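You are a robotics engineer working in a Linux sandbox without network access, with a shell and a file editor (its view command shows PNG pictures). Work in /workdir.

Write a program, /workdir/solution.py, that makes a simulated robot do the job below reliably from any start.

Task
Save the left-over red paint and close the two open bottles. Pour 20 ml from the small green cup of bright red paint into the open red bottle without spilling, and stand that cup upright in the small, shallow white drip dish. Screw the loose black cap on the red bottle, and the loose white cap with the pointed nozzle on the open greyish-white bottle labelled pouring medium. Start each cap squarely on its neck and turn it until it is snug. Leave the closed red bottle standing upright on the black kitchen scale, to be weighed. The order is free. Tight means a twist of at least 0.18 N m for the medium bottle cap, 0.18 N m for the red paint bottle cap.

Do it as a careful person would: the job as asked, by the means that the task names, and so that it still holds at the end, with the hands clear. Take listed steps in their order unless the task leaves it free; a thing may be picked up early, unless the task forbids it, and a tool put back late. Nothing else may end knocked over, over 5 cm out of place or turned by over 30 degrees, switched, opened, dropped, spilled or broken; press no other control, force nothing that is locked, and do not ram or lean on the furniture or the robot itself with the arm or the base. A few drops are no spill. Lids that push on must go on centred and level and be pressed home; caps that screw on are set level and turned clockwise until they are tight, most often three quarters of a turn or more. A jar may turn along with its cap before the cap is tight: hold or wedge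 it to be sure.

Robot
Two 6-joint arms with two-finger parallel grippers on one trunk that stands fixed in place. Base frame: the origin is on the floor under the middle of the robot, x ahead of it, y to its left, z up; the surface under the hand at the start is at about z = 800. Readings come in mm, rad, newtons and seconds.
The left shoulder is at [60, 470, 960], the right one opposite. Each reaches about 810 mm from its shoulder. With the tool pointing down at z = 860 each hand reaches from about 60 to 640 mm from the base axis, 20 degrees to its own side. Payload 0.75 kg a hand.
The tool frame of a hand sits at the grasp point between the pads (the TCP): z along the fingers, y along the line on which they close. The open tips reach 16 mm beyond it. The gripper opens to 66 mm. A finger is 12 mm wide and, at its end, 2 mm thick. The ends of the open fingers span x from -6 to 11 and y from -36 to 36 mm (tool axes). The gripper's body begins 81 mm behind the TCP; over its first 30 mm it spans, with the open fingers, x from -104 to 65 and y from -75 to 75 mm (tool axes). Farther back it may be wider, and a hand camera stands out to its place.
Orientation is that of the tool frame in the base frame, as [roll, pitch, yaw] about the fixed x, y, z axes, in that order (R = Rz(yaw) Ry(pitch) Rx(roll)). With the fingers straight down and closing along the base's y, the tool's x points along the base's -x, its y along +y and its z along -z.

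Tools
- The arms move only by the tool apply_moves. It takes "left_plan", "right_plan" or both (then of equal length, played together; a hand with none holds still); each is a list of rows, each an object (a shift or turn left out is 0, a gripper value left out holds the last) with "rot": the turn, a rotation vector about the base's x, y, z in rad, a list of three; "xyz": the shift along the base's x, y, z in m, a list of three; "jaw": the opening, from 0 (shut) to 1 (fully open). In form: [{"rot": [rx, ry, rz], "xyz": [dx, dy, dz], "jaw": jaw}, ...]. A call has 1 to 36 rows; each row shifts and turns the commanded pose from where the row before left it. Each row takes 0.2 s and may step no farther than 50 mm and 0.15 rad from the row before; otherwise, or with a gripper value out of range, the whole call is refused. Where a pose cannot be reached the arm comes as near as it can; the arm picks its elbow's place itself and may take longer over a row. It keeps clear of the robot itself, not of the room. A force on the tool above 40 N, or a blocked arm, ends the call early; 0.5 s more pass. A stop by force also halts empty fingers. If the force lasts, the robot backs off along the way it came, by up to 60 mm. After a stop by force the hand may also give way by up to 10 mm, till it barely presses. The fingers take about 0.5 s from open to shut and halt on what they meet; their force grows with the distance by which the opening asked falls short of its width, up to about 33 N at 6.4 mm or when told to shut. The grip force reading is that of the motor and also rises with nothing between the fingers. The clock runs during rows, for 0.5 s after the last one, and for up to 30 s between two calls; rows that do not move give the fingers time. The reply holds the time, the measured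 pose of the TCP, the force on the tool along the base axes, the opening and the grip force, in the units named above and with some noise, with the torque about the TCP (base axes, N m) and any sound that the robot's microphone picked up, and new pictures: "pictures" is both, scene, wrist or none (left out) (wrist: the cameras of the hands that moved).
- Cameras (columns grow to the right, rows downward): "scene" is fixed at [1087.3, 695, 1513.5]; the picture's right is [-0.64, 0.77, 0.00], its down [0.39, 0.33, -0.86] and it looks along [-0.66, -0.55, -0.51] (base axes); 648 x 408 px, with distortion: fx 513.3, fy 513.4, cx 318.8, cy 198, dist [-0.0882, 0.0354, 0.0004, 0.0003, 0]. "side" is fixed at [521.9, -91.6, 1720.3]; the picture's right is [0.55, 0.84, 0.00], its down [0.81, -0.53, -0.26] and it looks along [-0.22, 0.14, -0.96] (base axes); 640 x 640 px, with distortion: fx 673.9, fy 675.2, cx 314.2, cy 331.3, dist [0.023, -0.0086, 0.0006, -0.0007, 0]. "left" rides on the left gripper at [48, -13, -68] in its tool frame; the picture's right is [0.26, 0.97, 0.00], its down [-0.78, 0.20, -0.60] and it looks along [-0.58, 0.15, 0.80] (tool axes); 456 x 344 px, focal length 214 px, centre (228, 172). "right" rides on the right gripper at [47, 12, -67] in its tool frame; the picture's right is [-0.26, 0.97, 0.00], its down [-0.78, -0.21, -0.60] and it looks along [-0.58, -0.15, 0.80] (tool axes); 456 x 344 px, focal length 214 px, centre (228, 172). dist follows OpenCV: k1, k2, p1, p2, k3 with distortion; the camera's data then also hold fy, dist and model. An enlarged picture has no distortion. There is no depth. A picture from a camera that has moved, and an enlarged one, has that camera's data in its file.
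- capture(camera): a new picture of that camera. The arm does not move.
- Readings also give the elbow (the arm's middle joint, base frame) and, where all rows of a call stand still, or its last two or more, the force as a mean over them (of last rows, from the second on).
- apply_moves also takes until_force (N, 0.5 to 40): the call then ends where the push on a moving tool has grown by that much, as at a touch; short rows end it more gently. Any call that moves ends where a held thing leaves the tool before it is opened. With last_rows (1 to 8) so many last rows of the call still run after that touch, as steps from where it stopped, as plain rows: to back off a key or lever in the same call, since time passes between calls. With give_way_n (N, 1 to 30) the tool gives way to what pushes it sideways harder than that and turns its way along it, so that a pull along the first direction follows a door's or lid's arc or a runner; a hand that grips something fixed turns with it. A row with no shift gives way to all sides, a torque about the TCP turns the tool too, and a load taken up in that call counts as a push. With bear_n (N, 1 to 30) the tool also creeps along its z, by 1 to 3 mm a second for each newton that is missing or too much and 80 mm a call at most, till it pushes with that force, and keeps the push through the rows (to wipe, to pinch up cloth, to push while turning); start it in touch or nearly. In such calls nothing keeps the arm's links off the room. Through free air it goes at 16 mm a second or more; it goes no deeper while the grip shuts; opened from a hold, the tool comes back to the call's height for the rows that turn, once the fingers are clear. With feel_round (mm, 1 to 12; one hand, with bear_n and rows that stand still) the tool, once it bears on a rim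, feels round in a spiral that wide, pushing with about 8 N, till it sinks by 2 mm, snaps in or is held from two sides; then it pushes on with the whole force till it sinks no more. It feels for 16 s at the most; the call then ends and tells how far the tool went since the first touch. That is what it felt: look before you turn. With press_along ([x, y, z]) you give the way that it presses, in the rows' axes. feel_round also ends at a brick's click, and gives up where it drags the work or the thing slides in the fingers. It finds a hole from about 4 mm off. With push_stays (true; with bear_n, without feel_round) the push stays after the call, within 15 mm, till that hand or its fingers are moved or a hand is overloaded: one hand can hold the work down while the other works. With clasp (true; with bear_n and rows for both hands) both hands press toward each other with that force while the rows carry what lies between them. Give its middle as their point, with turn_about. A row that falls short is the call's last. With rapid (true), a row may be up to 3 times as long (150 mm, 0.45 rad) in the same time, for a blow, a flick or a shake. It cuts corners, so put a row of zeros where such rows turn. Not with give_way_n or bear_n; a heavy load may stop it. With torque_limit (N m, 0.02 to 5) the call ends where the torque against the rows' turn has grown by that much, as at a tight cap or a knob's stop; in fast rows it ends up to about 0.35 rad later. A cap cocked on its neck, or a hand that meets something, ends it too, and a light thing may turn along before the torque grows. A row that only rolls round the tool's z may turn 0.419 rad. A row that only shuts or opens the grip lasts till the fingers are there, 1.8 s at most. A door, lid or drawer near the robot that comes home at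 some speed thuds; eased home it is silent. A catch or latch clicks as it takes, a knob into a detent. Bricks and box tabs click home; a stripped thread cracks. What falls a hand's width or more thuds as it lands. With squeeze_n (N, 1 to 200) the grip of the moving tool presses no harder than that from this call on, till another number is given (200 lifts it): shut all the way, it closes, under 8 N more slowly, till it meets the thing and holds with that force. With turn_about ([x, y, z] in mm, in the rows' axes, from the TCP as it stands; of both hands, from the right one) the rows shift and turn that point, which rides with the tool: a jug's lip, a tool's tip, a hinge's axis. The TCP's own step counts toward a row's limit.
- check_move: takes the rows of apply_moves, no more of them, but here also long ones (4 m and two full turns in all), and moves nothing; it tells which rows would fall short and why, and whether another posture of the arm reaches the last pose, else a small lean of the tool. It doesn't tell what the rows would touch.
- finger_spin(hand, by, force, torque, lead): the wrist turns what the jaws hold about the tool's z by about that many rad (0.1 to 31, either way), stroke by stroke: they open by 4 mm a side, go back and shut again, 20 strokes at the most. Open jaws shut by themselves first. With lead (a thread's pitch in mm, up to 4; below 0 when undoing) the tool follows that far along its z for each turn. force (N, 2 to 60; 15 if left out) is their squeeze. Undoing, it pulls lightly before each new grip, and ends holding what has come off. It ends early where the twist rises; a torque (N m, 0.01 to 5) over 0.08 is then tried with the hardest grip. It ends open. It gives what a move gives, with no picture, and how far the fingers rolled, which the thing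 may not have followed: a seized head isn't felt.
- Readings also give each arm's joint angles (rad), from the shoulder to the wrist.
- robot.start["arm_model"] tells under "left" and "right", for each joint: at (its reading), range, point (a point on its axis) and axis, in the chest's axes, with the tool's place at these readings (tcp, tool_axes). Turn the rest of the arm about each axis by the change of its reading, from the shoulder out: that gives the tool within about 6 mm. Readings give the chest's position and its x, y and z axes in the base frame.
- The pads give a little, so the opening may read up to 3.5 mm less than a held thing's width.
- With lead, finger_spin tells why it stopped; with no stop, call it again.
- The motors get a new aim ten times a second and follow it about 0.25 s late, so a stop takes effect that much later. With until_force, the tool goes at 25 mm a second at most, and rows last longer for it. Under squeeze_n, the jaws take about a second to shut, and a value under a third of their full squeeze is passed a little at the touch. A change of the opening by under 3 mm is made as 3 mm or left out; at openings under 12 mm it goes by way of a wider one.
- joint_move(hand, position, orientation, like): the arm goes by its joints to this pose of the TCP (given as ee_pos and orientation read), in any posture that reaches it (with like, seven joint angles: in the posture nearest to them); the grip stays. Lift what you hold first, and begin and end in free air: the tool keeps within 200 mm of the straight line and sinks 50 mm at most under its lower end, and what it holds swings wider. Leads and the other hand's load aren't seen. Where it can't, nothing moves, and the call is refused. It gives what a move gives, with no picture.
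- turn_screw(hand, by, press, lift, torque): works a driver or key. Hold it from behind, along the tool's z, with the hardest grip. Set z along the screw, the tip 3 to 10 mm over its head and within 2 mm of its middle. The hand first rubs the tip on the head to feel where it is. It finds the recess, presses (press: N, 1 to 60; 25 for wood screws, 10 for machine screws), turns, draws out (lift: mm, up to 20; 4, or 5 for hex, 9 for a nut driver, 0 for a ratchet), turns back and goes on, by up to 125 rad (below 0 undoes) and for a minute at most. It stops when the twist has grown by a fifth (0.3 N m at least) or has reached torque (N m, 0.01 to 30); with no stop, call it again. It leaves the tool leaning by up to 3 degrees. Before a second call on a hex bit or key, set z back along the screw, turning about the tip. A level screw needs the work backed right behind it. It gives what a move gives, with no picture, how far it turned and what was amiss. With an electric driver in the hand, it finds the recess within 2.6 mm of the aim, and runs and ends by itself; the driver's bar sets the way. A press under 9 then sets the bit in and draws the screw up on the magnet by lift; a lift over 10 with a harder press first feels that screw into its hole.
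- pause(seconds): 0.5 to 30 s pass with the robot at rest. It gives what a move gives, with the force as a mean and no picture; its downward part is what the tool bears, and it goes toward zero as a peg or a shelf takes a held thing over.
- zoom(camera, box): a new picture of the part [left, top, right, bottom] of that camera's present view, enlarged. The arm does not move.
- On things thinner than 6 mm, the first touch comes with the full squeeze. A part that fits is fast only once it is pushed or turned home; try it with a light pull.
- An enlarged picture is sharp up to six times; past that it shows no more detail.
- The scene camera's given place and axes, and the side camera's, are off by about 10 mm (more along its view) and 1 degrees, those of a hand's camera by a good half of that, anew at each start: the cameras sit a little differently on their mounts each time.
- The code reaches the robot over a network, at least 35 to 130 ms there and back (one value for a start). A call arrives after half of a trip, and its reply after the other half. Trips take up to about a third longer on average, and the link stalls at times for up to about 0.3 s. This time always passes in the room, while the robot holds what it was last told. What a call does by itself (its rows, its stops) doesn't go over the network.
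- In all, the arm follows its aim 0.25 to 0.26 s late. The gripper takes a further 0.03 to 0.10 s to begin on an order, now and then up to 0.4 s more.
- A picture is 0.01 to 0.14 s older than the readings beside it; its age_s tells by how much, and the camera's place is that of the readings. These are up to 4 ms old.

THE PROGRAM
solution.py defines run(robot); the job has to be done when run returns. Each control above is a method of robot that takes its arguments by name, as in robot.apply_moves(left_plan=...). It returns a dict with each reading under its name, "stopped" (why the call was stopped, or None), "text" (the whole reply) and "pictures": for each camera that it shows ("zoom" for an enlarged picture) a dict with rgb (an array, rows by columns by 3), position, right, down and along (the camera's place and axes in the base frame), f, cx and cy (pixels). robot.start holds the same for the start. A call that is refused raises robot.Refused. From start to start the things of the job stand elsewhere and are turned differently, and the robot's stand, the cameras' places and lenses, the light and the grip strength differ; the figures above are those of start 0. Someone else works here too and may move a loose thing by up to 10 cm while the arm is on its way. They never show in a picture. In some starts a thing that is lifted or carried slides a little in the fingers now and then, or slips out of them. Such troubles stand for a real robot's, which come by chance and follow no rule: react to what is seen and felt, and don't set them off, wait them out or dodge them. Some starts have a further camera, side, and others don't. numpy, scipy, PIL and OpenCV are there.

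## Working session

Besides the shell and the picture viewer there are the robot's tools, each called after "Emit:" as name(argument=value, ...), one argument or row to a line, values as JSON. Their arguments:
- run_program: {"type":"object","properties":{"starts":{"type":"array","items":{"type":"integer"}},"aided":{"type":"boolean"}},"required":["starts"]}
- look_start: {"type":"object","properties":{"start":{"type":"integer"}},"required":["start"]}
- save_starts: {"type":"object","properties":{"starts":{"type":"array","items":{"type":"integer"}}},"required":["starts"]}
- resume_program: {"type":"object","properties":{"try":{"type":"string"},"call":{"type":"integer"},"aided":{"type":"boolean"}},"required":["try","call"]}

Start 0 reads:
time_s: 0.0
left_ee_pos: [262.1, 125.9, 1155.6]
left_orientation: [3.131, -0.006, -3.142]
left_wrist_force: [0.2, 0.7, -0.8]
left_wrist_torque: [0.01, 0.01, 0.01]
left_finger_gap: 66.0
left_finger_force: 0.1
left_joint angles: [1.04, 0.222, 0.0, 0.953, 0.0, 1.979, 1.038]
left_elbow: [123.2, 363.1, 1239.2]
right_ee_pos: [273.6, -96.2, 1155.3]
right_orientation: [-3.133, -0.007, -3.14]
right_wrist_force: [-0.1, 0.7, 0.7]
right_wrist_torque: [0.06, 0.01, -0.01]
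right_finger_gap: 66.0
right_finger_force: 0.1
right_joint angles: [1.051, 0.38, 0.0, 0.709, 0.002, 2.063, 1.049]
right_elbow: [143.0, -324.9, 1216.1]
chest position: [-0.1, -0.1, 959.9]
chest axes: [[1.0, -0.0002, 0.0], [0.0002, 1.0, 0.0], [0.0, 0.0, 1.0]]
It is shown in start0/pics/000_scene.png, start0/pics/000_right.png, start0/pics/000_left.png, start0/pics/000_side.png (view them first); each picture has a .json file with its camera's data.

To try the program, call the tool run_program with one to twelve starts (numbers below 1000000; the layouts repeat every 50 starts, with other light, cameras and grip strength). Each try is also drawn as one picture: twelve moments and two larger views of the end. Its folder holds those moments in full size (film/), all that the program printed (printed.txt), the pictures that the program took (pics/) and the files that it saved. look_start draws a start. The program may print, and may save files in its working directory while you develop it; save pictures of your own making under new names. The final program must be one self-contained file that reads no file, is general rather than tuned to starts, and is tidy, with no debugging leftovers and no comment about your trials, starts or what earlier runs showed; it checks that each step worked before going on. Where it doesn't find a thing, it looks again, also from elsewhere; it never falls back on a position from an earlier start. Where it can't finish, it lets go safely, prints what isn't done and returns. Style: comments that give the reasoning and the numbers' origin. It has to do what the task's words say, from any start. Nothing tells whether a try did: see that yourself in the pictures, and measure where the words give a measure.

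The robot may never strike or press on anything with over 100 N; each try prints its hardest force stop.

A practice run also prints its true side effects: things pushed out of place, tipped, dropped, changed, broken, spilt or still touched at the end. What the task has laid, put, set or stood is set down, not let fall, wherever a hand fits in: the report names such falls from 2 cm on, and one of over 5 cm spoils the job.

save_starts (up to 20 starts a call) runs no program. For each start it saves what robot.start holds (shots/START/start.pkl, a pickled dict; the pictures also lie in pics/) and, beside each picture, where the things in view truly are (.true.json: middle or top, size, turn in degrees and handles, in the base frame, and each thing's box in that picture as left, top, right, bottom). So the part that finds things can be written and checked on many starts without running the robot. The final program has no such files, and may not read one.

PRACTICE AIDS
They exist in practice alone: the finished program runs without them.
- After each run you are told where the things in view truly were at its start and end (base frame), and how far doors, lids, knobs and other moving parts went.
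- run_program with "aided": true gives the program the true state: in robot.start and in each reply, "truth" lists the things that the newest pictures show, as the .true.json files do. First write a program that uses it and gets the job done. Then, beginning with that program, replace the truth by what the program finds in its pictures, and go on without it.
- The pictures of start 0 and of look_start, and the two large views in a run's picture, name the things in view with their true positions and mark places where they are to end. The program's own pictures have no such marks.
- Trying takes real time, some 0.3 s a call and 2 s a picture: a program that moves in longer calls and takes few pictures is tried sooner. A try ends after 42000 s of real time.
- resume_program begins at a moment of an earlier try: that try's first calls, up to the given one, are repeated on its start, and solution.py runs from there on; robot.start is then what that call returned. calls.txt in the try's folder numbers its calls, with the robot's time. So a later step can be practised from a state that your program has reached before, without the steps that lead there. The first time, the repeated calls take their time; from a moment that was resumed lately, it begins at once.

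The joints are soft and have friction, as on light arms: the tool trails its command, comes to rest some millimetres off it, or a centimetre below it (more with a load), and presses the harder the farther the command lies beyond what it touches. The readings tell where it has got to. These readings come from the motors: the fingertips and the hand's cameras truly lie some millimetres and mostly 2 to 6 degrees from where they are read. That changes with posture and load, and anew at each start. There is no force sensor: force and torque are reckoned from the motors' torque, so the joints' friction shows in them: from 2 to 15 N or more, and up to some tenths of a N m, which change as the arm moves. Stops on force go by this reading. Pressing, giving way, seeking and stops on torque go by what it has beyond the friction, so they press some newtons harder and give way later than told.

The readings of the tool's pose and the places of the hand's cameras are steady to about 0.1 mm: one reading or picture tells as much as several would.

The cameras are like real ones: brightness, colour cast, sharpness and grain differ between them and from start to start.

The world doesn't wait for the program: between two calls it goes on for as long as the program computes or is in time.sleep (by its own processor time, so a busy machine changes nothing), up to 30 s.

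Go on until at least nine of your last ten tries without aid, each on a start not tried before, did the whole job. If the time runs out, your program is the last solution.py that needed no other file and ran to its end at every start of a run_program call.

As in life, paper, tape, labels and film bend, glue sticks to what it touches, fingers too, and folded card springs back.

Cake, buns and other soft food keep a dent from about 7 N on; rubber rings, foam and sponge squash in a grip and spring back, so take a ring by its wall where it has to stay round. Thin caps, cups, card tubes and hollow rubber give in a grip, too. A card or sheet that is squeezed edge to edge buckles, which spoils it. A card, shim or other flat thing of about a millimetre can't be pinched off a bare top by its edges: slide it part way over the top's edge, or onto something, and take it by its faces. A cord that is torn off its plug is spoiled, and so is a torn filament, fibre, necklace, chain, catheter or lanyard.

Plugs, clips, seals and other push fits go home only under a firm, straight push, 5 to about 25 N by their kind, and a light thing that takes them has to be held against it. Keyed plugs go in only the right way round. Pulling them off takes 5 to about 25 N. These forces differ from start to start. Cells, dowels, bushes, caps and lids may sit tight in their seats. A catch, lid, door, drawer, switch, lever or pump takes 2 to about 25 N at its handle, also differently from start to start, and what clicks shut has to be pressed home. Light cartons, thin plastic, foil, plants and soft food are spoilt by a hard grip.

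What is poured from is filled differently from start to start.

```bash
cd /workdir; ls -laR . | head -50; cat start0/pics/*.json; nproc; free -g; python3 -c "import cv2, scipy, numpy; print(cv2.__version__, scipy.__version__, numpy.__version__)"; python3 --version
```

```text
.:
total 16
drwxr-xr-x  4 agent agent 4096 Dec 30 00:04 .
drwxr-xr-x 22 root  root  4096 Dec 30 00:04 ..
drwxr-xr-x  2 agent agent 4096 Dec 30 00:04 pics
drwxr-xr-x  3 agent agent 4096 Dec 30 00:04 start0

./pics:
total 8
drwxr-xr-x 2 agent agent 4096 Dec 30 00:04 .
drwxr-xr-x 4 agent agent 4096 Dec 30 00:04 ..

./start0:
total 12
drwxr-xr-x 3 agent agent 4096 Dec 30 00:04 .
drwxr-xr-x 4 agent agent 4096 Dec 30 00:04 ..
drwxr-xr-x 2 agent agent 4096 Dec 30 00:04 pics

./start0/pics:
total 1448
drwxr-xr-x 2 agent agent   4096 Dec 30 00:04 .
drwxr-xr-x 3 agent agent   4096 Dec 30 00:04 ..
-rw-r--r-- 1 agent agent    196 Jan  1  1970 000_left.json
-rw-r--r-- 1 agent agent 227090 Jan  1  1970 000_left.png
-rw-r--r-- 1 agent agent    197 Jan  1  1970 000_right.json
-rw-r--r-- 1 agent agent 250155 Jan  1  1970 000_right.png
-rw-r--r-- 1 agent agent    273 Jan  1  1970 000_scene.json
-rw-r--r-- 1 agent agent 338017 Jan  1  1970 000_scene.png
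-rw-r--r-- 1 agent agent    272 Jan  1  1970 000_side.json
-rw-r--r-- 1 agent agent 634737 Jan  1  1970 000_side.png
{"position": [213.7, 112.5, 1223.6], "right": [-0.2567, 0.9664, 0.0115], "down": [0.7785, 0.1997, 0.5949], "along": [0.5727, 0.1618, -0.8037], "f": 214.5, "cx": 228.0, "cy": 172.0, "age_s": 0.083}{"position": [227.1, -83.1, 1223.3], "right": [0.2529, 0.9675, -0.0103], "down": [0.7806, -0.1977, 0.5929], "along": [0.5716, -0.158, -0.8052], "f": 214.5, "cx": 228.0, "cy": 172.0, "age_s": 0.089}{"position": [1087.3, 695.0, 1513.5], "right": [-0.6389, 0.7693, 0.0], "down": [0.3935, 0.3269, -0.8592], "along": [-0.661, -0.549, -0.5116], "f": 513.3, "cx": 318.8, "cy": 198.0, "fy": 513.4, "dist": [-0.0882, 0.0354, 0.0004, 0.0003, 0], "model": "radial", "age_s": 0.079}{"position": [521.9, -91.6, 1720.3], "right": [0.5471, 0.837, 0.0], "down": [0.8071, -0.5276, -0.2649], "along": [-0.2217, 0.1449, -0.9643], "f": 673.9, "cx": 314.2, "cy": 331.3, "fy": 675.2, "dist": [0.023, -0.0086, 0.0006, -0.0007, 0], "model": "radial", "age_s": 0.097}2
               total        used        free      shared  buff/cache   available
Mem:               3           0           3           0           0           3
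Swap:              0           0           0
4.12.0 1.16.1 2.3.5
Python 3.13.15
```

View /workdir/start0/pics/000_scene.png

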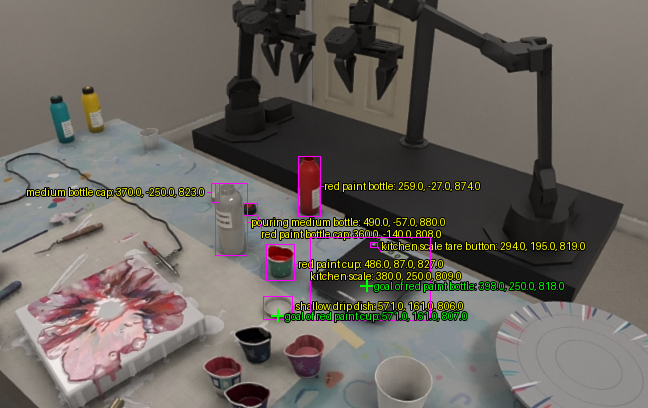

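View /workdir/start0/pics/000_side.png

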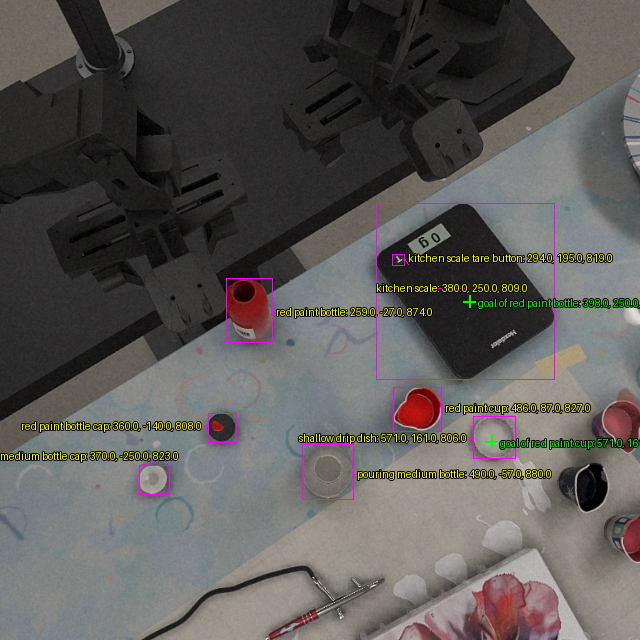

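View /workdir/start0/pics/000_left.png

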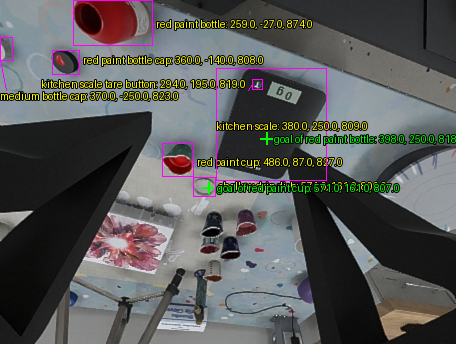

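View /workdir/start0/pics/000_right.png

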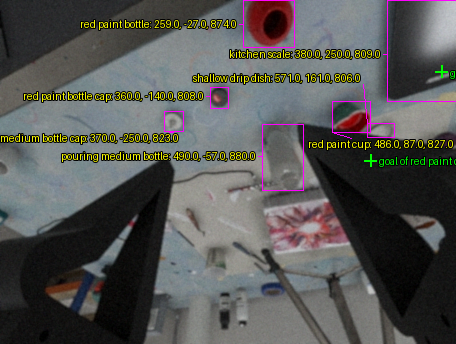

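Emit:
save_starts(
  starts=[0,1,2,3,4,5,6,7,8,9,10,11,12,13,14,15,16,17,18,19],
)

```text
shots/0: start.pkl, pics/000_scene.true.json, pics/000_right.true.json, pics/000_left.true.json, pics/000_side.true.json
shots/1: start.pkl, pics/000_scene.true.json, pics/000_right.true.json, pics/000_left.true.json, pics/000_side.true.json
shots/2: start.pkl, pics/000_scene.true.json, pics/000_right.true.json, pics/000_left.true.json, pics/000_side.true.json
shots/3: start.pkl, pics/000_scene.true.json, pics/000_right.true.json, pics/000_left.true.json, pics/000_side.true.json
shots/4: start.pkl, pics/000_scene.true.json, pics/000_right.true.json, pics/000_left.true.json, pics/000_side.true.json
shots/5: start.pkl, pics/000_scene.true.json, pics/000_right.true.json, pics/000_left.true.json, pics/000_side.true.json
shots/6: start.pkl, pics/000_scene.true.json, pics/000_right.true.json, pics/000_left.true.json, pics/000_side.true.json
shots/7: start.pkl, pics/000_scene.true.json, pics/000_right.true.json, pics/000_left.true.json, pics/000_side.true.json
shots/8: start.pkl, pics/000_scene.true.json, pics/000_right.true.json, pics/000_left.true.json, pics/000_side.true.json
shots/9: start.pkl, pics/000_scene.true.json, pics/000_right.true.json, pics/000_left.true.json, pics/000_side.true.json
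shots/10: start.pkl, pics/000_scene.true.json, pics/000_right.true.json, pics/000_left.true.json, pics/000_side.true.json
shots/11: start.pkl, pics/000_scene.true.json, pics/000_right.true.json, pics/000_left.true.json, pics/000_side.true.json
shots/12: start.pkl, pics/000_scene.true.json, pics/000_right.true.json, pics/000_left.true.json, pics/000_side.true.json
shots/13: start.pkl, pics/000_scene.true.json, pics/000_right.true.json, pics/000_left.true.json, pics/000_side.true.json
shots/14: start.pkl, pics/000_scene.true.json, pics/000_right.true.json, pics/000_left.true.json, pics/000_side.true.json
shots/15: start.pkl, pics/000_scene.true.json, pics/000_right.true.json, pics/000_left.true.json, pics/000_side.true.json
shots/16: start.pkl, pics/000_scene.true.json, pics/000_right.true.json, pics/000_left.true.json, pics/000_side.true.json
shots/17: start.pkl, pics/000_scene.true.json, pics/000_right.true.json, pics/000_left.true.json, pics/000_side.true.json
shots/18: start.pkl, pics/000_scene.true.json, pics/000_right.true.json, pics/000_left.true.json, pics/000_side.true.json
shots/19: start.pkl, pics/000_scene.true.json, pics/000_right.true.json, pics/000_left.true.json, pics/000_side.true.json
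```

```bash
cd /workdir; ls shots/0 shots/0/pics shots/1/pics shots/2/pics; cat shots/0/pics/000_scene.true.json; echo; python3 -c "
import pickle, pprint
d=pickle.load(open('shots/0/start.pkl','rb'))
for k,v in d.items():
    if k=='pictures':
        for c,p in v.items():
            print(c,{a:(b.shape if hasattr(b,'shape') else b) for a,b in p.items()})
    else:
        print(k, end=': '); pprint.pprint(v,width=200)
"
```

```text
shots/0:
pics
start.pkl

shots/0/pics:
000_left.json
000_left.png
000_left.true.json
000_right.json
000_right.png
000_right.true.json
000_scene.json
000_scene.png
000_scene.true.json
000_side.json
000_side.png
000_side.true.json

shots/1/pics:
000_left.json
000_left.png
000_left.true.json
000_right.json
000_right.png
000_right.true.json
000_scene.json
000_scene.png
000_scene.true.json
000_side.json
000_side.png
000_side.true.json

shots/2/pics:
000_left.json
000_left.png
000_left.true.json
000_right.json
000_right.png
000_right.true.json
000_scene.json
000_scene.png
000_scene.true.json
000_side.json
000_side.png
000_side.true.json
{"time_s": 0.0, "things": [{"name": "red paint cup", "centre": [486.0, 87.0, 827.0], "size": [59.0, 54.0, 54.0], "yaw": -118.0, "tilt": 0, "foot_top_z": [800.0, 854.0], "box": [266, 244, 294, 280]}, {"name": "red paint bottle", "centre": [259.0, -27.0, 874.0], "size": [53.0, 53.0, 149.0], "yaw": -72.0, "tilt": 0, "foot_top_z": [800.0, 949.0], "box": [298, 156, 320, 216]}, {"name": "shallow drip dish", "centre": [571.0, 161.0, 806.0], "size": [56.0, 55.0, 11.0], "yaw": 22.0, "tilt": 0, "foot_top_z": [800.0, 811.0], "box": [263, 296, 292, 319]}, {"name": "pouring medium bottle", "centre": [490.0, -57.0, 880.0], "size": [60.0, 60.0, 160.0], "yaw": 80.0, "tilt": 0, "foot_top_z": [800.0, 960.0], "box": [215, 183, 247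, 255]}, {"name": "kitchen scale pan", "top": [398.0, 250.0, 818.0], "size": [146.0, 140.0], "yaw": -90.0}, {"name": "kitchen scale tare button", "centre": [294.0, 195.0, 819.0], "handles": [[294.0, 195.0, 821.0]], "moves": "slides", "axis": [0.0, 0.0, -1.0], "now": -0.0, "shut_open": [0.0, 2.0], "box": [370, 242, 377, 247]}, {"name": "red paint bottle cap", "centre": [360.0, -140.0, 808.0], "size": [36.0, 36.0, 16.0], "yaw": -90.0, "tilt": 0, "foot_top_z": [800.0, 816.0], "box": [243, 203, 257, 215]}, {"name": "kitchen scale", "centre": [380.0, 250.0, 809.0], "size": [170.0, 220.0, 18.0], "yaw": -90.0, "tilt": 0, "foot_top_z": [800.0, 818.0], "box": [310, 237, 430, 320]}, {"name": "medium bottle cap", "centre": [370.0, -250.0, 823.0], "size": [37.0, 37.0, 47.0], "yaw": -90.0, "tilt": 0, "foot_top_z": [800.0, 847.0], "box": [211, 183, 219, 202]}]}
stopped: None
text: ('time_s: 0.0\n'
 'left_ee_pos: [262.1, 125.9, 1155.6]\n'
 'left_orientation: [3.131, -0.006, -3.142]\n'
 'left_wrist_force: [0.2, 0.7, -0.8]\n'
 'left_wrist_torque: [0.01, 0.01, 0.01]\n'
 'left_finger_gap: 66.0\n'
 'left_finger_force: 0.1\n'
 'left_joint angles: [1.04, 0.222, 0.0, 0.953, 0.0, 1.979, 1.038]\n'
 'left_elbow: [123.2, 363.1, 1239.2]\n'
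 'right_ee_pos: [273.6, -96.2, 1155.3]\n'
 'right_orientation: [-3.133, -0.007, -3.14]\n'
 'right_wrist_force: [-0.1, 0.7, 0.7]\n'
 'right_wrist_torque: [0.06, 0.01, -0.01]\n'
 'right_finger_gap: 66.0\n'
 'right_finger_force: 0.1\n'
 'right_joint angles: [1.051, 0.38, 0.0, 0.709, 0.002, 2.063, 1.049]\n'
 'right_elbow: [143.0, -324.9, 1216.1]\n'
 'chest position: [-0.1, -0.1, 959.9]\n'
 'chest axes: [[1.0, -0.0002, 0.0], [0.0002, 1.0, 0.0], [0.0, 0.0, 1.0]]')
time_s: 0.0
left_ee_pos: [262.1, 125.9, 1155.6]
left_orientation: [3.131, -0.006, -3.142]
left_wrist_force: [0.2, 0.7, -0.8]
left_wrist_torque: [0.01, 0.01, 0.01]
left_finger_gap: 66.0
left_finger_force: 0.1
left_joint angles: [1.04, 0.222, 0.0, 0.953, 0.0, 1.979, 1.038]
left_elbow: [123.2, 363.1, 1239.2]
right_ee_pos: [273.6, -96.2, 1155.3]
right_orientation: [-3.133, -0.007, -3.14]
right_wrist_force: [-0.1, 0.7, 0.7]
right_wrist_torque: [0.06, 0.01, -0.01]
right_finger_gap: 66.0
right_finger_force: 0.1
right_joint angles: [1.051, 0.38, 0.0, 0.709, 0.002, 2.063, 1.049]
right_elbow: [143.0, -324.9, 1216.1]
chest position: [-0.1, -0.1, 959.9]
chest axes: [[1.0, -0.0002, 0.0], [0.0002, 1.0, 0.0], [0.0, 0.0, 1.0]]
scene {'position': (3,), 'right': (3,), 'down': (3,), 'along': (3,), 'f': 513.3, 'cx': 318.8, 'cy': 198.0, 'fy': 513.4, 'dist': (5,), 'model': 'radial', 'age_s': 0.079, 'rgb': (408, 648, 3)}
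right {'position': (3,), 'right': (3,), 'down': (3,), 'along': (3,), 'f': 214.5, 'cx': 228.0, 'cy': 172.0, 'age_s': 0.089, 'rgb': (344, 456, 3)}
left {'position': (3,), 'right': (3,), 'down': (3,), 'along': (3,), 'f': 214.5, 'cx': 228.0, 'cy': 172.0, 'age_s': 0.083, 'rgb': (344, 456, 3)}
side {'position': (3,), 'right': (3,), 'down': (3,), 'along': (3,), 'f': 673.9, 'cx': 314.2, 'cy': 331.3, 'fy': 675.2, 'dist': (5,), 'model': 'radial', 'age_s': 0.097, 'rgb': (640, 640, 3)}
arm_model: {'left': {'at': [1.04022, 0.22253, 0.0, 0.95225, -0.00052, 1.97868, 1.03882],
          'axis': [[0.0, 0.0, -1.0], [0.8626, 0.506, 0.0], [0.0, 0.0, 0.0], [0.8626, 0.506, 0.0], [-0.4668, 0.7958, -0.3857], [0.8624, 0.5061, 0.0005], [0.0056, -0.0106, 0.9999]],
          'point': [[60.0, 470.0, -48.0], [60.0, 470.0, 0.0], [60.0, 470.0, 0.0], [122.9, 362.8, 279.5], [216.2, 203.6, 356.6], [262.9, 124.1, 395.2], [262.3, 125.2, 290.4]],
          'range': [[-3.05433, 3.05433], [-1.81514, 1.22173], [0.0, 0.0], [0.03491, 3.10669], [-3.05433, 3.05433], [-1.8326, 2.19911], [-3.05433, 3.05433]],
          'slides': [False, False, False, False, False, False, False],
          'tcp': [261.9, 126.2, 195.5],
          'tool_axes': [[-1.0, 0.0004, 0.0048], [0.0005, 0.9999, 0.0106], [-0.0048, 0.0106, -0.9999]]},
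 'right': {'at': [1.05086, 0.38083, 0.0, 0.70895, 0.00244, 2.06333, 1.04929],
           'axis': [[0.0, 0.0, 1.0], [-0.8678, 0.4969, 0.0], [0.0, 0.0, 0.0], [-0.8678, 0.4969, 0.0], [0.4405, 0.7694, 0.4627], [-0.8684, 0.4959, 0.0022], [-0.0076, -0.0089, -0.9999]],
           'point': [[60.0, -470.0, -48.1], [60.0, -470.0, 0.0], [60.0, -470.0, 0.0], [142.9, -325.3, 256.4], [231.0, -171.4, 348.9], [275.0, -94.4, 395.2], [274.2, -95.4, 290.4]],
           'range': [[-3.05433, 3.05433], [-1.81514, 1.22173], [0.0, 0.0], [0.03491, 3.10669], [-3.05433, 3.05433], [-1.8326, 2.19911], [-3.05433, 3.05433]],
           'slides': [False, False, False, False, False, False, False],
           'tcp': [273.6, -96.2, 195.4],
           'tool_axes': [[-1.0, -0.0019, 0.0068], [-0.0019, 1.0, -0.0089], [-0.0068, -0.0089, -0.9999]]}}
```

Emit:
save_starts(
  starts=[20,21,22,23,24,25,26,27,28,29,30,31,32,33,34,35,36,37,38,39],
)

```text
shots/20: start.pkl, pics/000_scene.true.json, pics/000_right.true.json, pics/000_left.true.json, pics/000_side.true.json
shots/21: start.pkl, pics/000_scene.true.json, pics/000_right.true.json, pics/000_left.true.json, pics/000_side.true.json
shots/22: start.pkl, pics/000_scene.true.json, pics/000_right.true.json, pics/000_left.true.json, pics/000_side.true.json
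shots/23: start.pkl, pics/000_scene.true.json, pics/000_right.true.json, pics/000_left.true.json, pics/000_side.true.json
shots/24: start.pkl, pics/000_scene.true.json, pics/000_right.true.json, pics/000_left.true.json, pics/000_side.true.json
shots/25: start.pkl, pics/000_scene.true.json, pics/000_right.true.json, pics/000_left.true.json, pics/000_side.true.json
shots/26: start.pkl, pics/000_scene.true.json, pics/000_right.true.json, pics/000_left.true.json, pics/000_side.true.json
shots/27: start.pkl, pics/000_scene.true.json, pics/000_right.true.json, pics/000_left.true.json, pics/000_side.true.json
shots/28: start.pkl, pics/000_scene.true.json, pics/000_right.true.json, pics/000_left.true.json, pics/000_side.true.json
shots/29: start.pkl, pics/000_scene.true.json, pics/000_right.true.json, pics/000_left.true.json, pics/000_side.true.json
shots/30: start.pkl, pics/000_scene.true.json, pics/000_right.true.json, pics/000_left.true.json, pics/000_side.true.json
shots/31: start.pkl, pics/000_scene.true.json, pics/000_right.true.json, pics/000_left.true.json, pics/000_side.true.json
shots/32: start.pkl, pics/000_scene.true.json, pics/000_right.true.json, pics/000_left.true.json, pics/000_side.true.json
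shots/33: start.pkl, pics/000_scene.true.json, pics/000_right.true.json, pics/000_left.true.json, pics/000_side.true.json
shots/34: start.pkl, pics/000_scene.true.json, pics/000_right.true.json, pics/000_left.true.json, pics/000_side.true.json
shots/35: start.pkl, pics/000_scene.true.json, pics/000_right.true.json, pics/000_left.true.json, pics/000_side.true.json
shots/36: start.pkl, pics/000_scene.true.json, pics/000_right.true.json, pics/000_left.true.json, pics/000_side.true.json
shots/37: start.pkl, pics/000_scene.true.json, pics/000_right.true.json, pics/000_left.true.json, pics/000_side.true.json
shots/38: start.pkl, pics/000_scene.true.json, pics/000_right.true.json, pics/000_left.true.json, pics/000_side.true.json
shots/39: start.pkl, pics/000_scene.true.json, pics/000_right.true.json, pics/000_left.true.json, pics/000_side.true.json
```

Emit:
save_starts(
  starts=[40,41,42,43,44,45,46,47,48,49],
)

```text
shots/40: start.pkl, pics/000_scene.true.json, pics/000_right.true.json, pics/000_left.true.json, pics/000_side.true.json
shots/41: start.pkl, pics/000_scene.true.json, pics/000_right.true.json, pics/000_left.true.json, pics/000_side.true.json
shots/42: start.pkl, pics/000_scene.true.json, pics/000_right.true.json, pics/000_left.true.json, pics/000_side.true.json
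shots/43: start.pkl, pics/000_scene.true.json, pics/000_right.true.json, pics/000_left.true.json, pics/000_side.true.json
shots/44: start.pkl, pics/000_scene.true.json, pics/000_right.true.json, pics/000_left.true.json, pics/000_side.true.json
shots/45: start.pkl, pics/000_scene.true.json, pics/000_right.true.json, pics/000_left.true.json, pics/000_side.true.json
shots/46: start.pkl, pics/000_scene.true.json, pics/000_right.true.json, pics/000_left.true.json, pics/000_side.true.json
shots/47: start.pkl, pics/000_scene.true.json, pics/000_right.true.json, pics/000_left.true.json, pics/000_side.true.json
shots/48: start.pkl, pics/000_scene.true.json, pics/000_right.true.json, pics/000_left.true.json, pics/000_side.true.json
shots/49: start.pkl, pics/000_scene.true.json, pics/000_right.true.json, pics/000_left.true.json, pics/000_side.true.json
```

```bash
cd /workdir; mkdir -p dev; cat > dev/survey.py <<'E'
import pickle, json, glob, numpy as np
names=['red paint cup','red paint bottle','pouring medium bottle','shallow drip dish','red paint bottle cap','medium bottle cap','kitchen scale']
T={}
for s in range(50):
    d=pickle.load(open(f'shots/{s}/start.pkl','rb'))
    th={}
    for f in glob.glob(f'shots/{s}/pics/*.true.json'):
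        for t in json.load(open(f))['things']: th[t['name']]=t
    T[s]=th
    print(s, 'side' in d['pictures'], ' | '.join('%4d %4d %4d'%(*th[n]['centre'][:2],th[n]['yaw']) if n in th else '   -   ' for n in names))
for n in names:
    a=np.array([T[s][n]['centre']+T[s][n]['size']+T[s][n]['foot_top_z'] for s in T if n in T[s]])
    print(n,a.min(0),a.max(0))
print(set(k for s in T for k in T[s]))
for s in range(0,50,3):
    d=pickle.load(open(f'shots/{s}/start.pkl','rb'))
    print(s,d['left_ee_pos'],d['right_ee_pos'],d['chest position'],d['chest axes'][0],d['pictures']['scene']['position'],d['pictures']['scene']['f'],d['pictures']['scene']['rgb'].shape,d['pictures']['left']['f'], d['pictures'].get('side',{}).get('position'))
E
python3 dev/survey.py
```

```text
0 True  486   87 -118 |  259  -27  -72 |  490  -57   80 |  571  161   22 |  360 -140  -90 |  370 -250  -90 |  380  250  -90
1 True  462   -8   -8 |  363  -15  -23 |  529 -163 -101 |  566  -16  -69 |  410 -190  -90 |  420 -300  -90 |    -   
2 True  351   92   44 |  411  -13  131 |  496 -243  177 |  530  106  158 |  360 -140  -90 |  370 -250  -90 |  380  250  -90
3 True  317  128   21 |  376  -22  168 |  497 -123  178 |  458  130  -11 |  360  -90  -90 |  370 -200  -90 |  380  300  -90
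4 True  264  137  110 |  329   32  123 |  449 -105  -65 |  362  123   55 |  360  -90  -90 |  370 -200  -90 |  380  300  -90
5 True  306   -8  -12 |  378   76  -23 |  446 -153  161 |  598   49  -72 |  360 -140  -90 |  370 -250  -90 |  380  250  -90
6 True  374   81  139 |  473   43  159 |  516 -197    8 |  452  171  -89 |  410  -90  -90 |  420 -200  -90 |  430  300  -90
7 True  386   43  136 |  299  -89  177 |  464 -125 -135 |  569  -15  -64 |  360 -190  -90 |  370 -300  -90 |  380  200  -90
8 True  292   24  -51 |  412  -75  154 |  487 -242    9 |  467   84 -121 |  360 -140  -90 |  370 -250  -90 |  380  250  -90
9 True  391   92 -148 |  466  -33  -18 |  562  -88  174 |  577   21   45 |  410 -140  -90 |  420 -250  -90 |  430  250  -90
10 True  291   66  -32 |  305  -25 -102 |  394  -76    0 |  619   63  131 |  360 -140  -90 |  370 -250  -90 |  380  250  -90
11 True  259   55   73 |  286  -73  -15 |  441 -174  -10 |  472  -24  172 |  360 -140  -90 |  370 -250  -90 |  380  250  -90
12 True  379   49  137 |  329  -71 -102 |  475 -287   92 |  546  188  -66 |  360 -140  -90 |  370 -250  -90 |  380  250  -90
13 True  397  102  -83 |  426  -20   78 |  469 -253 -171 |  621   66   40 |  360  -90  -90 |  370 -200  -90 |  380  300  -90
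14 True  348   71   18 |  416  -61 -140 |  484 -200   36 |  468  107   28 |  360 -140  -90 |  370 -250  -90 |  380  250  -90
15 True  294   83  -85 |  384   33   52 |  444 -132  173 |  557  245  -69 |  360  -40  -90 |  370 -150  -90 |  380  350  -90
16 True  371  126   38 |  275   12 -147 |  447 -168   24 |  589  141   79 |  360  -90  -90 |  370 -200  -90 |  380  300  -90
17 True  354  106  -70 |  288 -123  -98 |  442 -232   86 |  590  145   41 |  360 -140  -90 |  370 -250  -90 |  380  250  -90
18 True  295   36  148 |  390  -81  164 |  462 -204 -170 |  514  -13 -151 |  360 -190  -90 |  370 -300  -90 |  380  200  -90
19 True  351  112  112 |  419  -39   61 |  451 -235  143 |  599  176 -177 |  360 -140  -90 |  370 -250  -90 |  380  250  -90
20 True  402  170  -63 |  290  -37   86 |  479  -75  -53 |  584  181  152 |  360  -40  -90 |  370 -150  -90 |  380  350  -90
21 True  417   74  -44 |  360  -43   88 |  513  -82    1 |  596  162  -42 |  360 -140  -90 |  370 -250  -90 |  380  250  -90
22 True  331   79 -120 |  427   70  -33 |  520  -92  143 |  574  185   21 |  360 -140  -90 |  370 -250  -90 |  380  250  -90
23 True  439   46 -138 |  425  -99  -10 |  449 -219   65 |  581  -34  -20 |  360 -190  -90 |  370 -300  -90 |  380  200  -90
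24 True  333   62 -165 |  438  -63   79 |  494 -250  174 |  534    9  177 |  360 -140  -90 |  370 -250  -90 |  380  250  -90
25 True  349   89  -13 |  322  -41  138 |  514 -171    0 |  499  125   35 |  410  -90  -90 |  420 -200  -90 |  430  300  -90
26 True  295   89    4 |  407  -21  124 |  513  -77  162 |  585   97   84 |  360 -140  -90 |  370 -250  -90 |  380  250  -90
27 True  341   45  -48 |  342  -72 -107 |  454 -238   98 |  476   36  157 |  360 -140  -90 |  370 -250  -90 |  380  250  -90
28 True  386   95 -177 |  415    1    9 |  452 -183   -7 |  569  168  -67 |  360  -90  -90 |  370 -200  -90 |  380  300  -90
29 True  419  147   79 |  306   84   67 |  440  -71 -102 |  604  153   72 |  360  -40  -90 |  370 -150  -90 |  380  350  -90
30 True  400   36  161 |  295  -67  101 |  471  -97 -175 |  488   97   63 |  360 -140  -90 |  370 -250  -90 |  380  250  -90
31 True  257   29   83 |  339  -56  -12 |  446 -304  156 |  522   82  -30 |  360 -140  -90 |  370 -250  -90 |  380  250  -90
32 True  456   81 -151 |  366   13  -22 |  537 -147  -31 |  606  171  -23 |  410 -140  -90 |  420 -250  -90 |  430  250  -90
33 True  388   -8  -75 |  274  -47  -99 |  435 -160 -159 |  567   -8  174 |  360 -140  -90 |  370 -250  -90 |  380  250  -90
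34 True  281   73 -134 |  331  -16  147 |  474 -128 -106 |  503  -26   47 |  360 -140  -90 |  370 -250  -90 |  380  250  -90
35 True  284  -64 -179 |  371  -90  127 |  455 -219  162 |  467  -15  -11 |  360 -190  -90 |  370 -300  -90 |  380  200  -90
36 True  337  118  149 |  389   15   81 |  539 -128  100 |  675  132   25 |  410  -90  -90 |  420 -200  -90 |  430  300  -90
37 True  305  144  105 |  443  -64  170 |  484 -218  -30 |  440  141  -73 |  360  -90  -90 |  370 -200  -90 |  380  300  -90
38 True  291   -8  173 |  427  -17   24 |  462 -236  126 |  517   98   78 |  360 -140  -90 |  370 -250  -90 |  380  250  -90
39 True  337   67  -28 |  396  -54 -130 |  467 -320  110 |  485  104   86 |  410 -140  -90 |  420 -250  -90 |  430  250  -90
40 True  435  135 -152 |  433  -79  157 |  479 -260   38 |  593  109 -139 |  360  -90  -90 |  370 -200  -90 |  380  300  -90
41 True  371  117  161 |  402    5  178 |  452 -139 -154 |  539   94   29 |  360 -140  -90 |  370 -250  -90 |  380  250  -90
42 True  286  110  139 |  453    9  100 |  483  -89 -100 |  569   92   26 |  360  -90  -90 |  370 -200  -90 |  380  300  -90
43 True  448  115   82 |  407  -20  -30 |  569 -227  -36 |  600   50  -94 |  460 -140  -90 |  470 -250  -90 |  480  250  -90
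44 True  279   73  123 |  314  -22   -7 |  483 -100 -104 |  478   35  143 |  360 -140  -90 |  370 -250  -90 |  380  250  -90
45 True  311   48   45 |  395  -56  -82 |  496 -307  -85 |  487    8 -108 |  410 -140  -90 |  420 -250  -90 |  430  250  -90
46 True  291    6   47 |  416  -50  -37 |  450 -295  111 |  442   70   99 |  360 -140  -90 |  370 -250  -90 |  380  250  -90
47 True  290  -19 -118 |  394  -19  168 |  460 -287 -142 |  406   65 -166 |  360 -140  -90 |  370 -250  -90 |  380  250  -90
48 True  309  142   59 |  378   18   61 |  482 -205 -111 |  554  136   57 |  360  -90  -90 |  370 -200  -90 |  380  300  -90
49 True  407  131  -55 |  278  104 -116 |  432   -9  -66 |  624  135 -156 |  360  -40  -90 |    -    |  380  350  -90
red paint cup [257. -64. 827.  59.  54.  54. 800. 854.] [486. 170. 827.  59.  54.  54. 800. 854.]
red paint bottle [ 259. -123.  874.   53.   53.  149.  800.  949.] [473. 104. 874.  53.  53. 149. 800. 949.]
pouring medium bottle [ 394. -320.  880.   60.   60.  160.  800.  960.] [569.  -9. 880.  60.  60. 160. 800. 960.]
shallow drip dish [362. -34. 806.  56.  55.  11. 800. 811.] [675. 245. 806.  56.  55.  11. 800. 811.]
red paint bottle cap [ 360. -190.  808.   36.   36.   16.  800.  816.] [460. -40. 808.  36.  36.  16. 800. 816.]
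medium bottle cap [ 370. -300.  823.   37.   37.   47.  800.  847.] [ 470. -150.  823.   37.   37.   47.  800.  847.]
kitchen scale [380. 200. 809. 170. 220.  18. 800. 818.] [480. 350. 809. 170. 220.  18. 800. 818.]
{'red paint cup', 'red paint bottle cap', 'yellow paint bottle cap', 'red paint bottle', 'turntable base', 'medium bottle cap', 'turntable', 'kitchen scale', 'kitchen scale tare button', 'shallow drip dish', 'kitchen scale pan', 'small empty cup', 'pouring medium bottle'}
0 [262.1, 125.9, 1155.6] [273.6, -96.2, 1155.3] [-0.1, -0.1, 959.9] [1.0, -0.0002, 0.0] [1087.3  695.  1513.5] 513.3 (408, 648, 3) 214.5 [ 521.9  -91.6 1720.3]
3 [270.6, 106.1, 1155.2] [264.6, -119.8, 1155.2] [0.1, 0.2, 959.9] [1.0, 0.0, 0.0] [ 779.  -696.7 1619.7] 513.3 (408, 648, 3) 214.5 [ 437.   -38.9 2085.2]
6 [273.5, 97.7, 1155.3] [268.1, -110.7, 1156.0] [-0.2, 0.0, 960.0] [1.0, 0.0, 0.0] [ 218.1  539.2 1626.3] 386.1 (408, 648, 3) 214.5 [ 499.1  -54.7 1760.7]
9 [301.0, 470.0, 1158.4] [255.8, -137.3, 1155.9] [-0.0, 0.1, 959.9] [1.0, -0.0002, 0.0] [ 808.7  494.9 1597.4] 509.2 (408, 648, 3) 214.5 [ 496.8  -20.  1807.2]
12 [300.3, 469.8, 1158.2] [308.6, -174.5, 1155.5] [-0.0, -0.1, 960.0] [1.0, 0.0, 0.0] [1022.5  372.7 1441.4] 466.5 (408, 648, 3) 214.5 [ 443.   -93.6 2185.6]
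15 [255.8, 136.7, 1155.6] [274.1, -94.6, 1155.1] [-0.1, 0.0, 959.9] [1.0, -0.0002, 0.0] [1102.4  316.  1765.7] 513.3 (408, 648, 3) 214.5 [ 327.7  -97.5 2082.4]
18 [300.4, 469.7, 1158.1] [274.4, -224.5, 1156.6] [-0.0, -0.1, 960.1] [1.0, 0.0, 0.0] [ 844.5  166.7 1643.2] 473.8 (408, 648, 3) 214.5 [ 315.8 -150.9 2168.8]
21 [278.2, 84.1, 1154.9] [271.5, -103.2, 1155.1] [-0.2, -0.0, 960.1] [1.0, -0.0002, 0.0] [ 804.1 -392.2 1451.6] 513.3 (408, 648, 3) 214.5 [ 495.3  -35.6 2091.4]
24 [300.7, 469.6, 1157.6] [285.3, -210.4, 1156.0] [-0.2, -0.0, 960.0] [1.0, -0.0002, 0.0] [ 992.6 -161.5 1465.5] 472.9 (408, 648, 3) 214.5 [ 421.6 -236.9 2145.5]
27 [277.8, 86.5, 1155.5] [307.5, -176.6, 1156.1] [0.3, -0.1, 960.1] [1.0, -0.0002, 0.0] [ 718.6  454.6 1492.7] 461.9 (408, 648, 3) 214.5 [ 453.9 -161.5 2092.3]
30 [300.2, 470.2, 1158.3] [305.5, -180.2, 1155.2] [-0.2, 0.0, 960.0] [1.0, -0.0002, 0.0] [ -78.1  526.2 1588.3] 513.3 (408, 648, 3) 214.5 [ 296.1 -116.6 2145.8]
33 [275.1, 92.8, 1155.1] [280.3, -216.9, 1156.3] [0.1, 0.1, 959.8] [1.0, -0.0002, 0.0] [ 751.8  390.3 1542.2] 465.8 (408, 648, 3) 214.5 [ 451.   -48.7 2097.2]
36 [263.3, 122.0, 1155.3] [270.2, -106.4, 1155.4] [-0.0, -0.1, 960.0] [1.0, -0.0002, 0.0] [ 794.   596.9 1440.3] 452.4 (408, 648, 3) 214.5 [ 584.8 -111.2 1725.6]
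39 [300.3, 469.9, 1158.5] [258.0, -133.8, 1155.6] [-0.0, -0.1, 960.0] [1.0, -0.0002, 0.0] [ 882.6  153.  1658.7] 434.6 (408, 648, 3) 214.5 [ 548.3 -138.1 2188.3]
42 [262.4, 124.1, 1155.7] [274.7, -92.4, 1155.3] [-0.0, 0.1, 960.0] [1.0, 0.0, 0.0] [ 746.9  488.9 1480.1] 467.8 (408, 648, 3) 214.5 [ 433.6   96.7 2095.3]
45 [300.1, 469.7, 1158.4] [254.3, -140.2, 1155.9] [0.2, 0.3, 959.9] [1.0, -0.0002, 0.0] [ 491.8 -421.9 1716.3] 357.5 (408, 648, 3) 214.5 [ 535.5   45.5 2211.1]
48 [275.7, 91.7, 1154.8] [263.5, -122.4, 1155.2] [0.1, -0.0, 959.8] [1.0, -0.0002, 0.0] [ 814.1  535.6 1911.8] 513.3 (408, 648, 3) 214.5 [ 362.3 -256.1 1715.3]
```

```bash
cd /workdir; cat > dev/mont.py <<'E'
import sys, cv2, numpy as np
def mont(files,out,cols,scale=1.0,labels=None):
    ims=[]
    for i,f in enumerate(files):
        im=cv2.imread(f) if isinstance(f,str) else f
        im=cv2.resize(im,None,fx=scale,fy=scale,interpolation=cv2.INTER_AREA if scale<1 else cv2.INTER_CUBIC)
        lab=labels[i] if labels else (f[-28:] if isinstance(f,str) else str(i))
        cv2.putText(im,lab,(4,14),0,0.45,(0,255,255),1)
        ims.append(im)
    h=max(i.shape[0] for i in ims); w=max(i.shape[1] for i in ims)
    rows=(len(ims)+cols-1)//cols
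    M=np.zeros((rows*h,cols*w,3),np.uint8)
    for k,im in enumerate(ims):
        M[(k//cols)*h:(k//cols)*h+im.shape[0],(k%cols)*w:(k%cols)*w+im.shape[1]]=im
    cv2.imwrite(out,M)
if __name__=='__main__':
    mont(sys.argv[4:],sys.argv[1],int(sys.argv[2]),float(sys.argv[3]))
E
python3 dev/mont.py dev/m1.png 3 1 shots/{1,3,6,9,12,15,18,21,30,45,49,4}/pics/000_scene.png;  python3 dev/mont.py dev/m2.png 3 1 shots/{1,3,6,9,12,15}/pics/000_side.png
```

```text
(no output)
```

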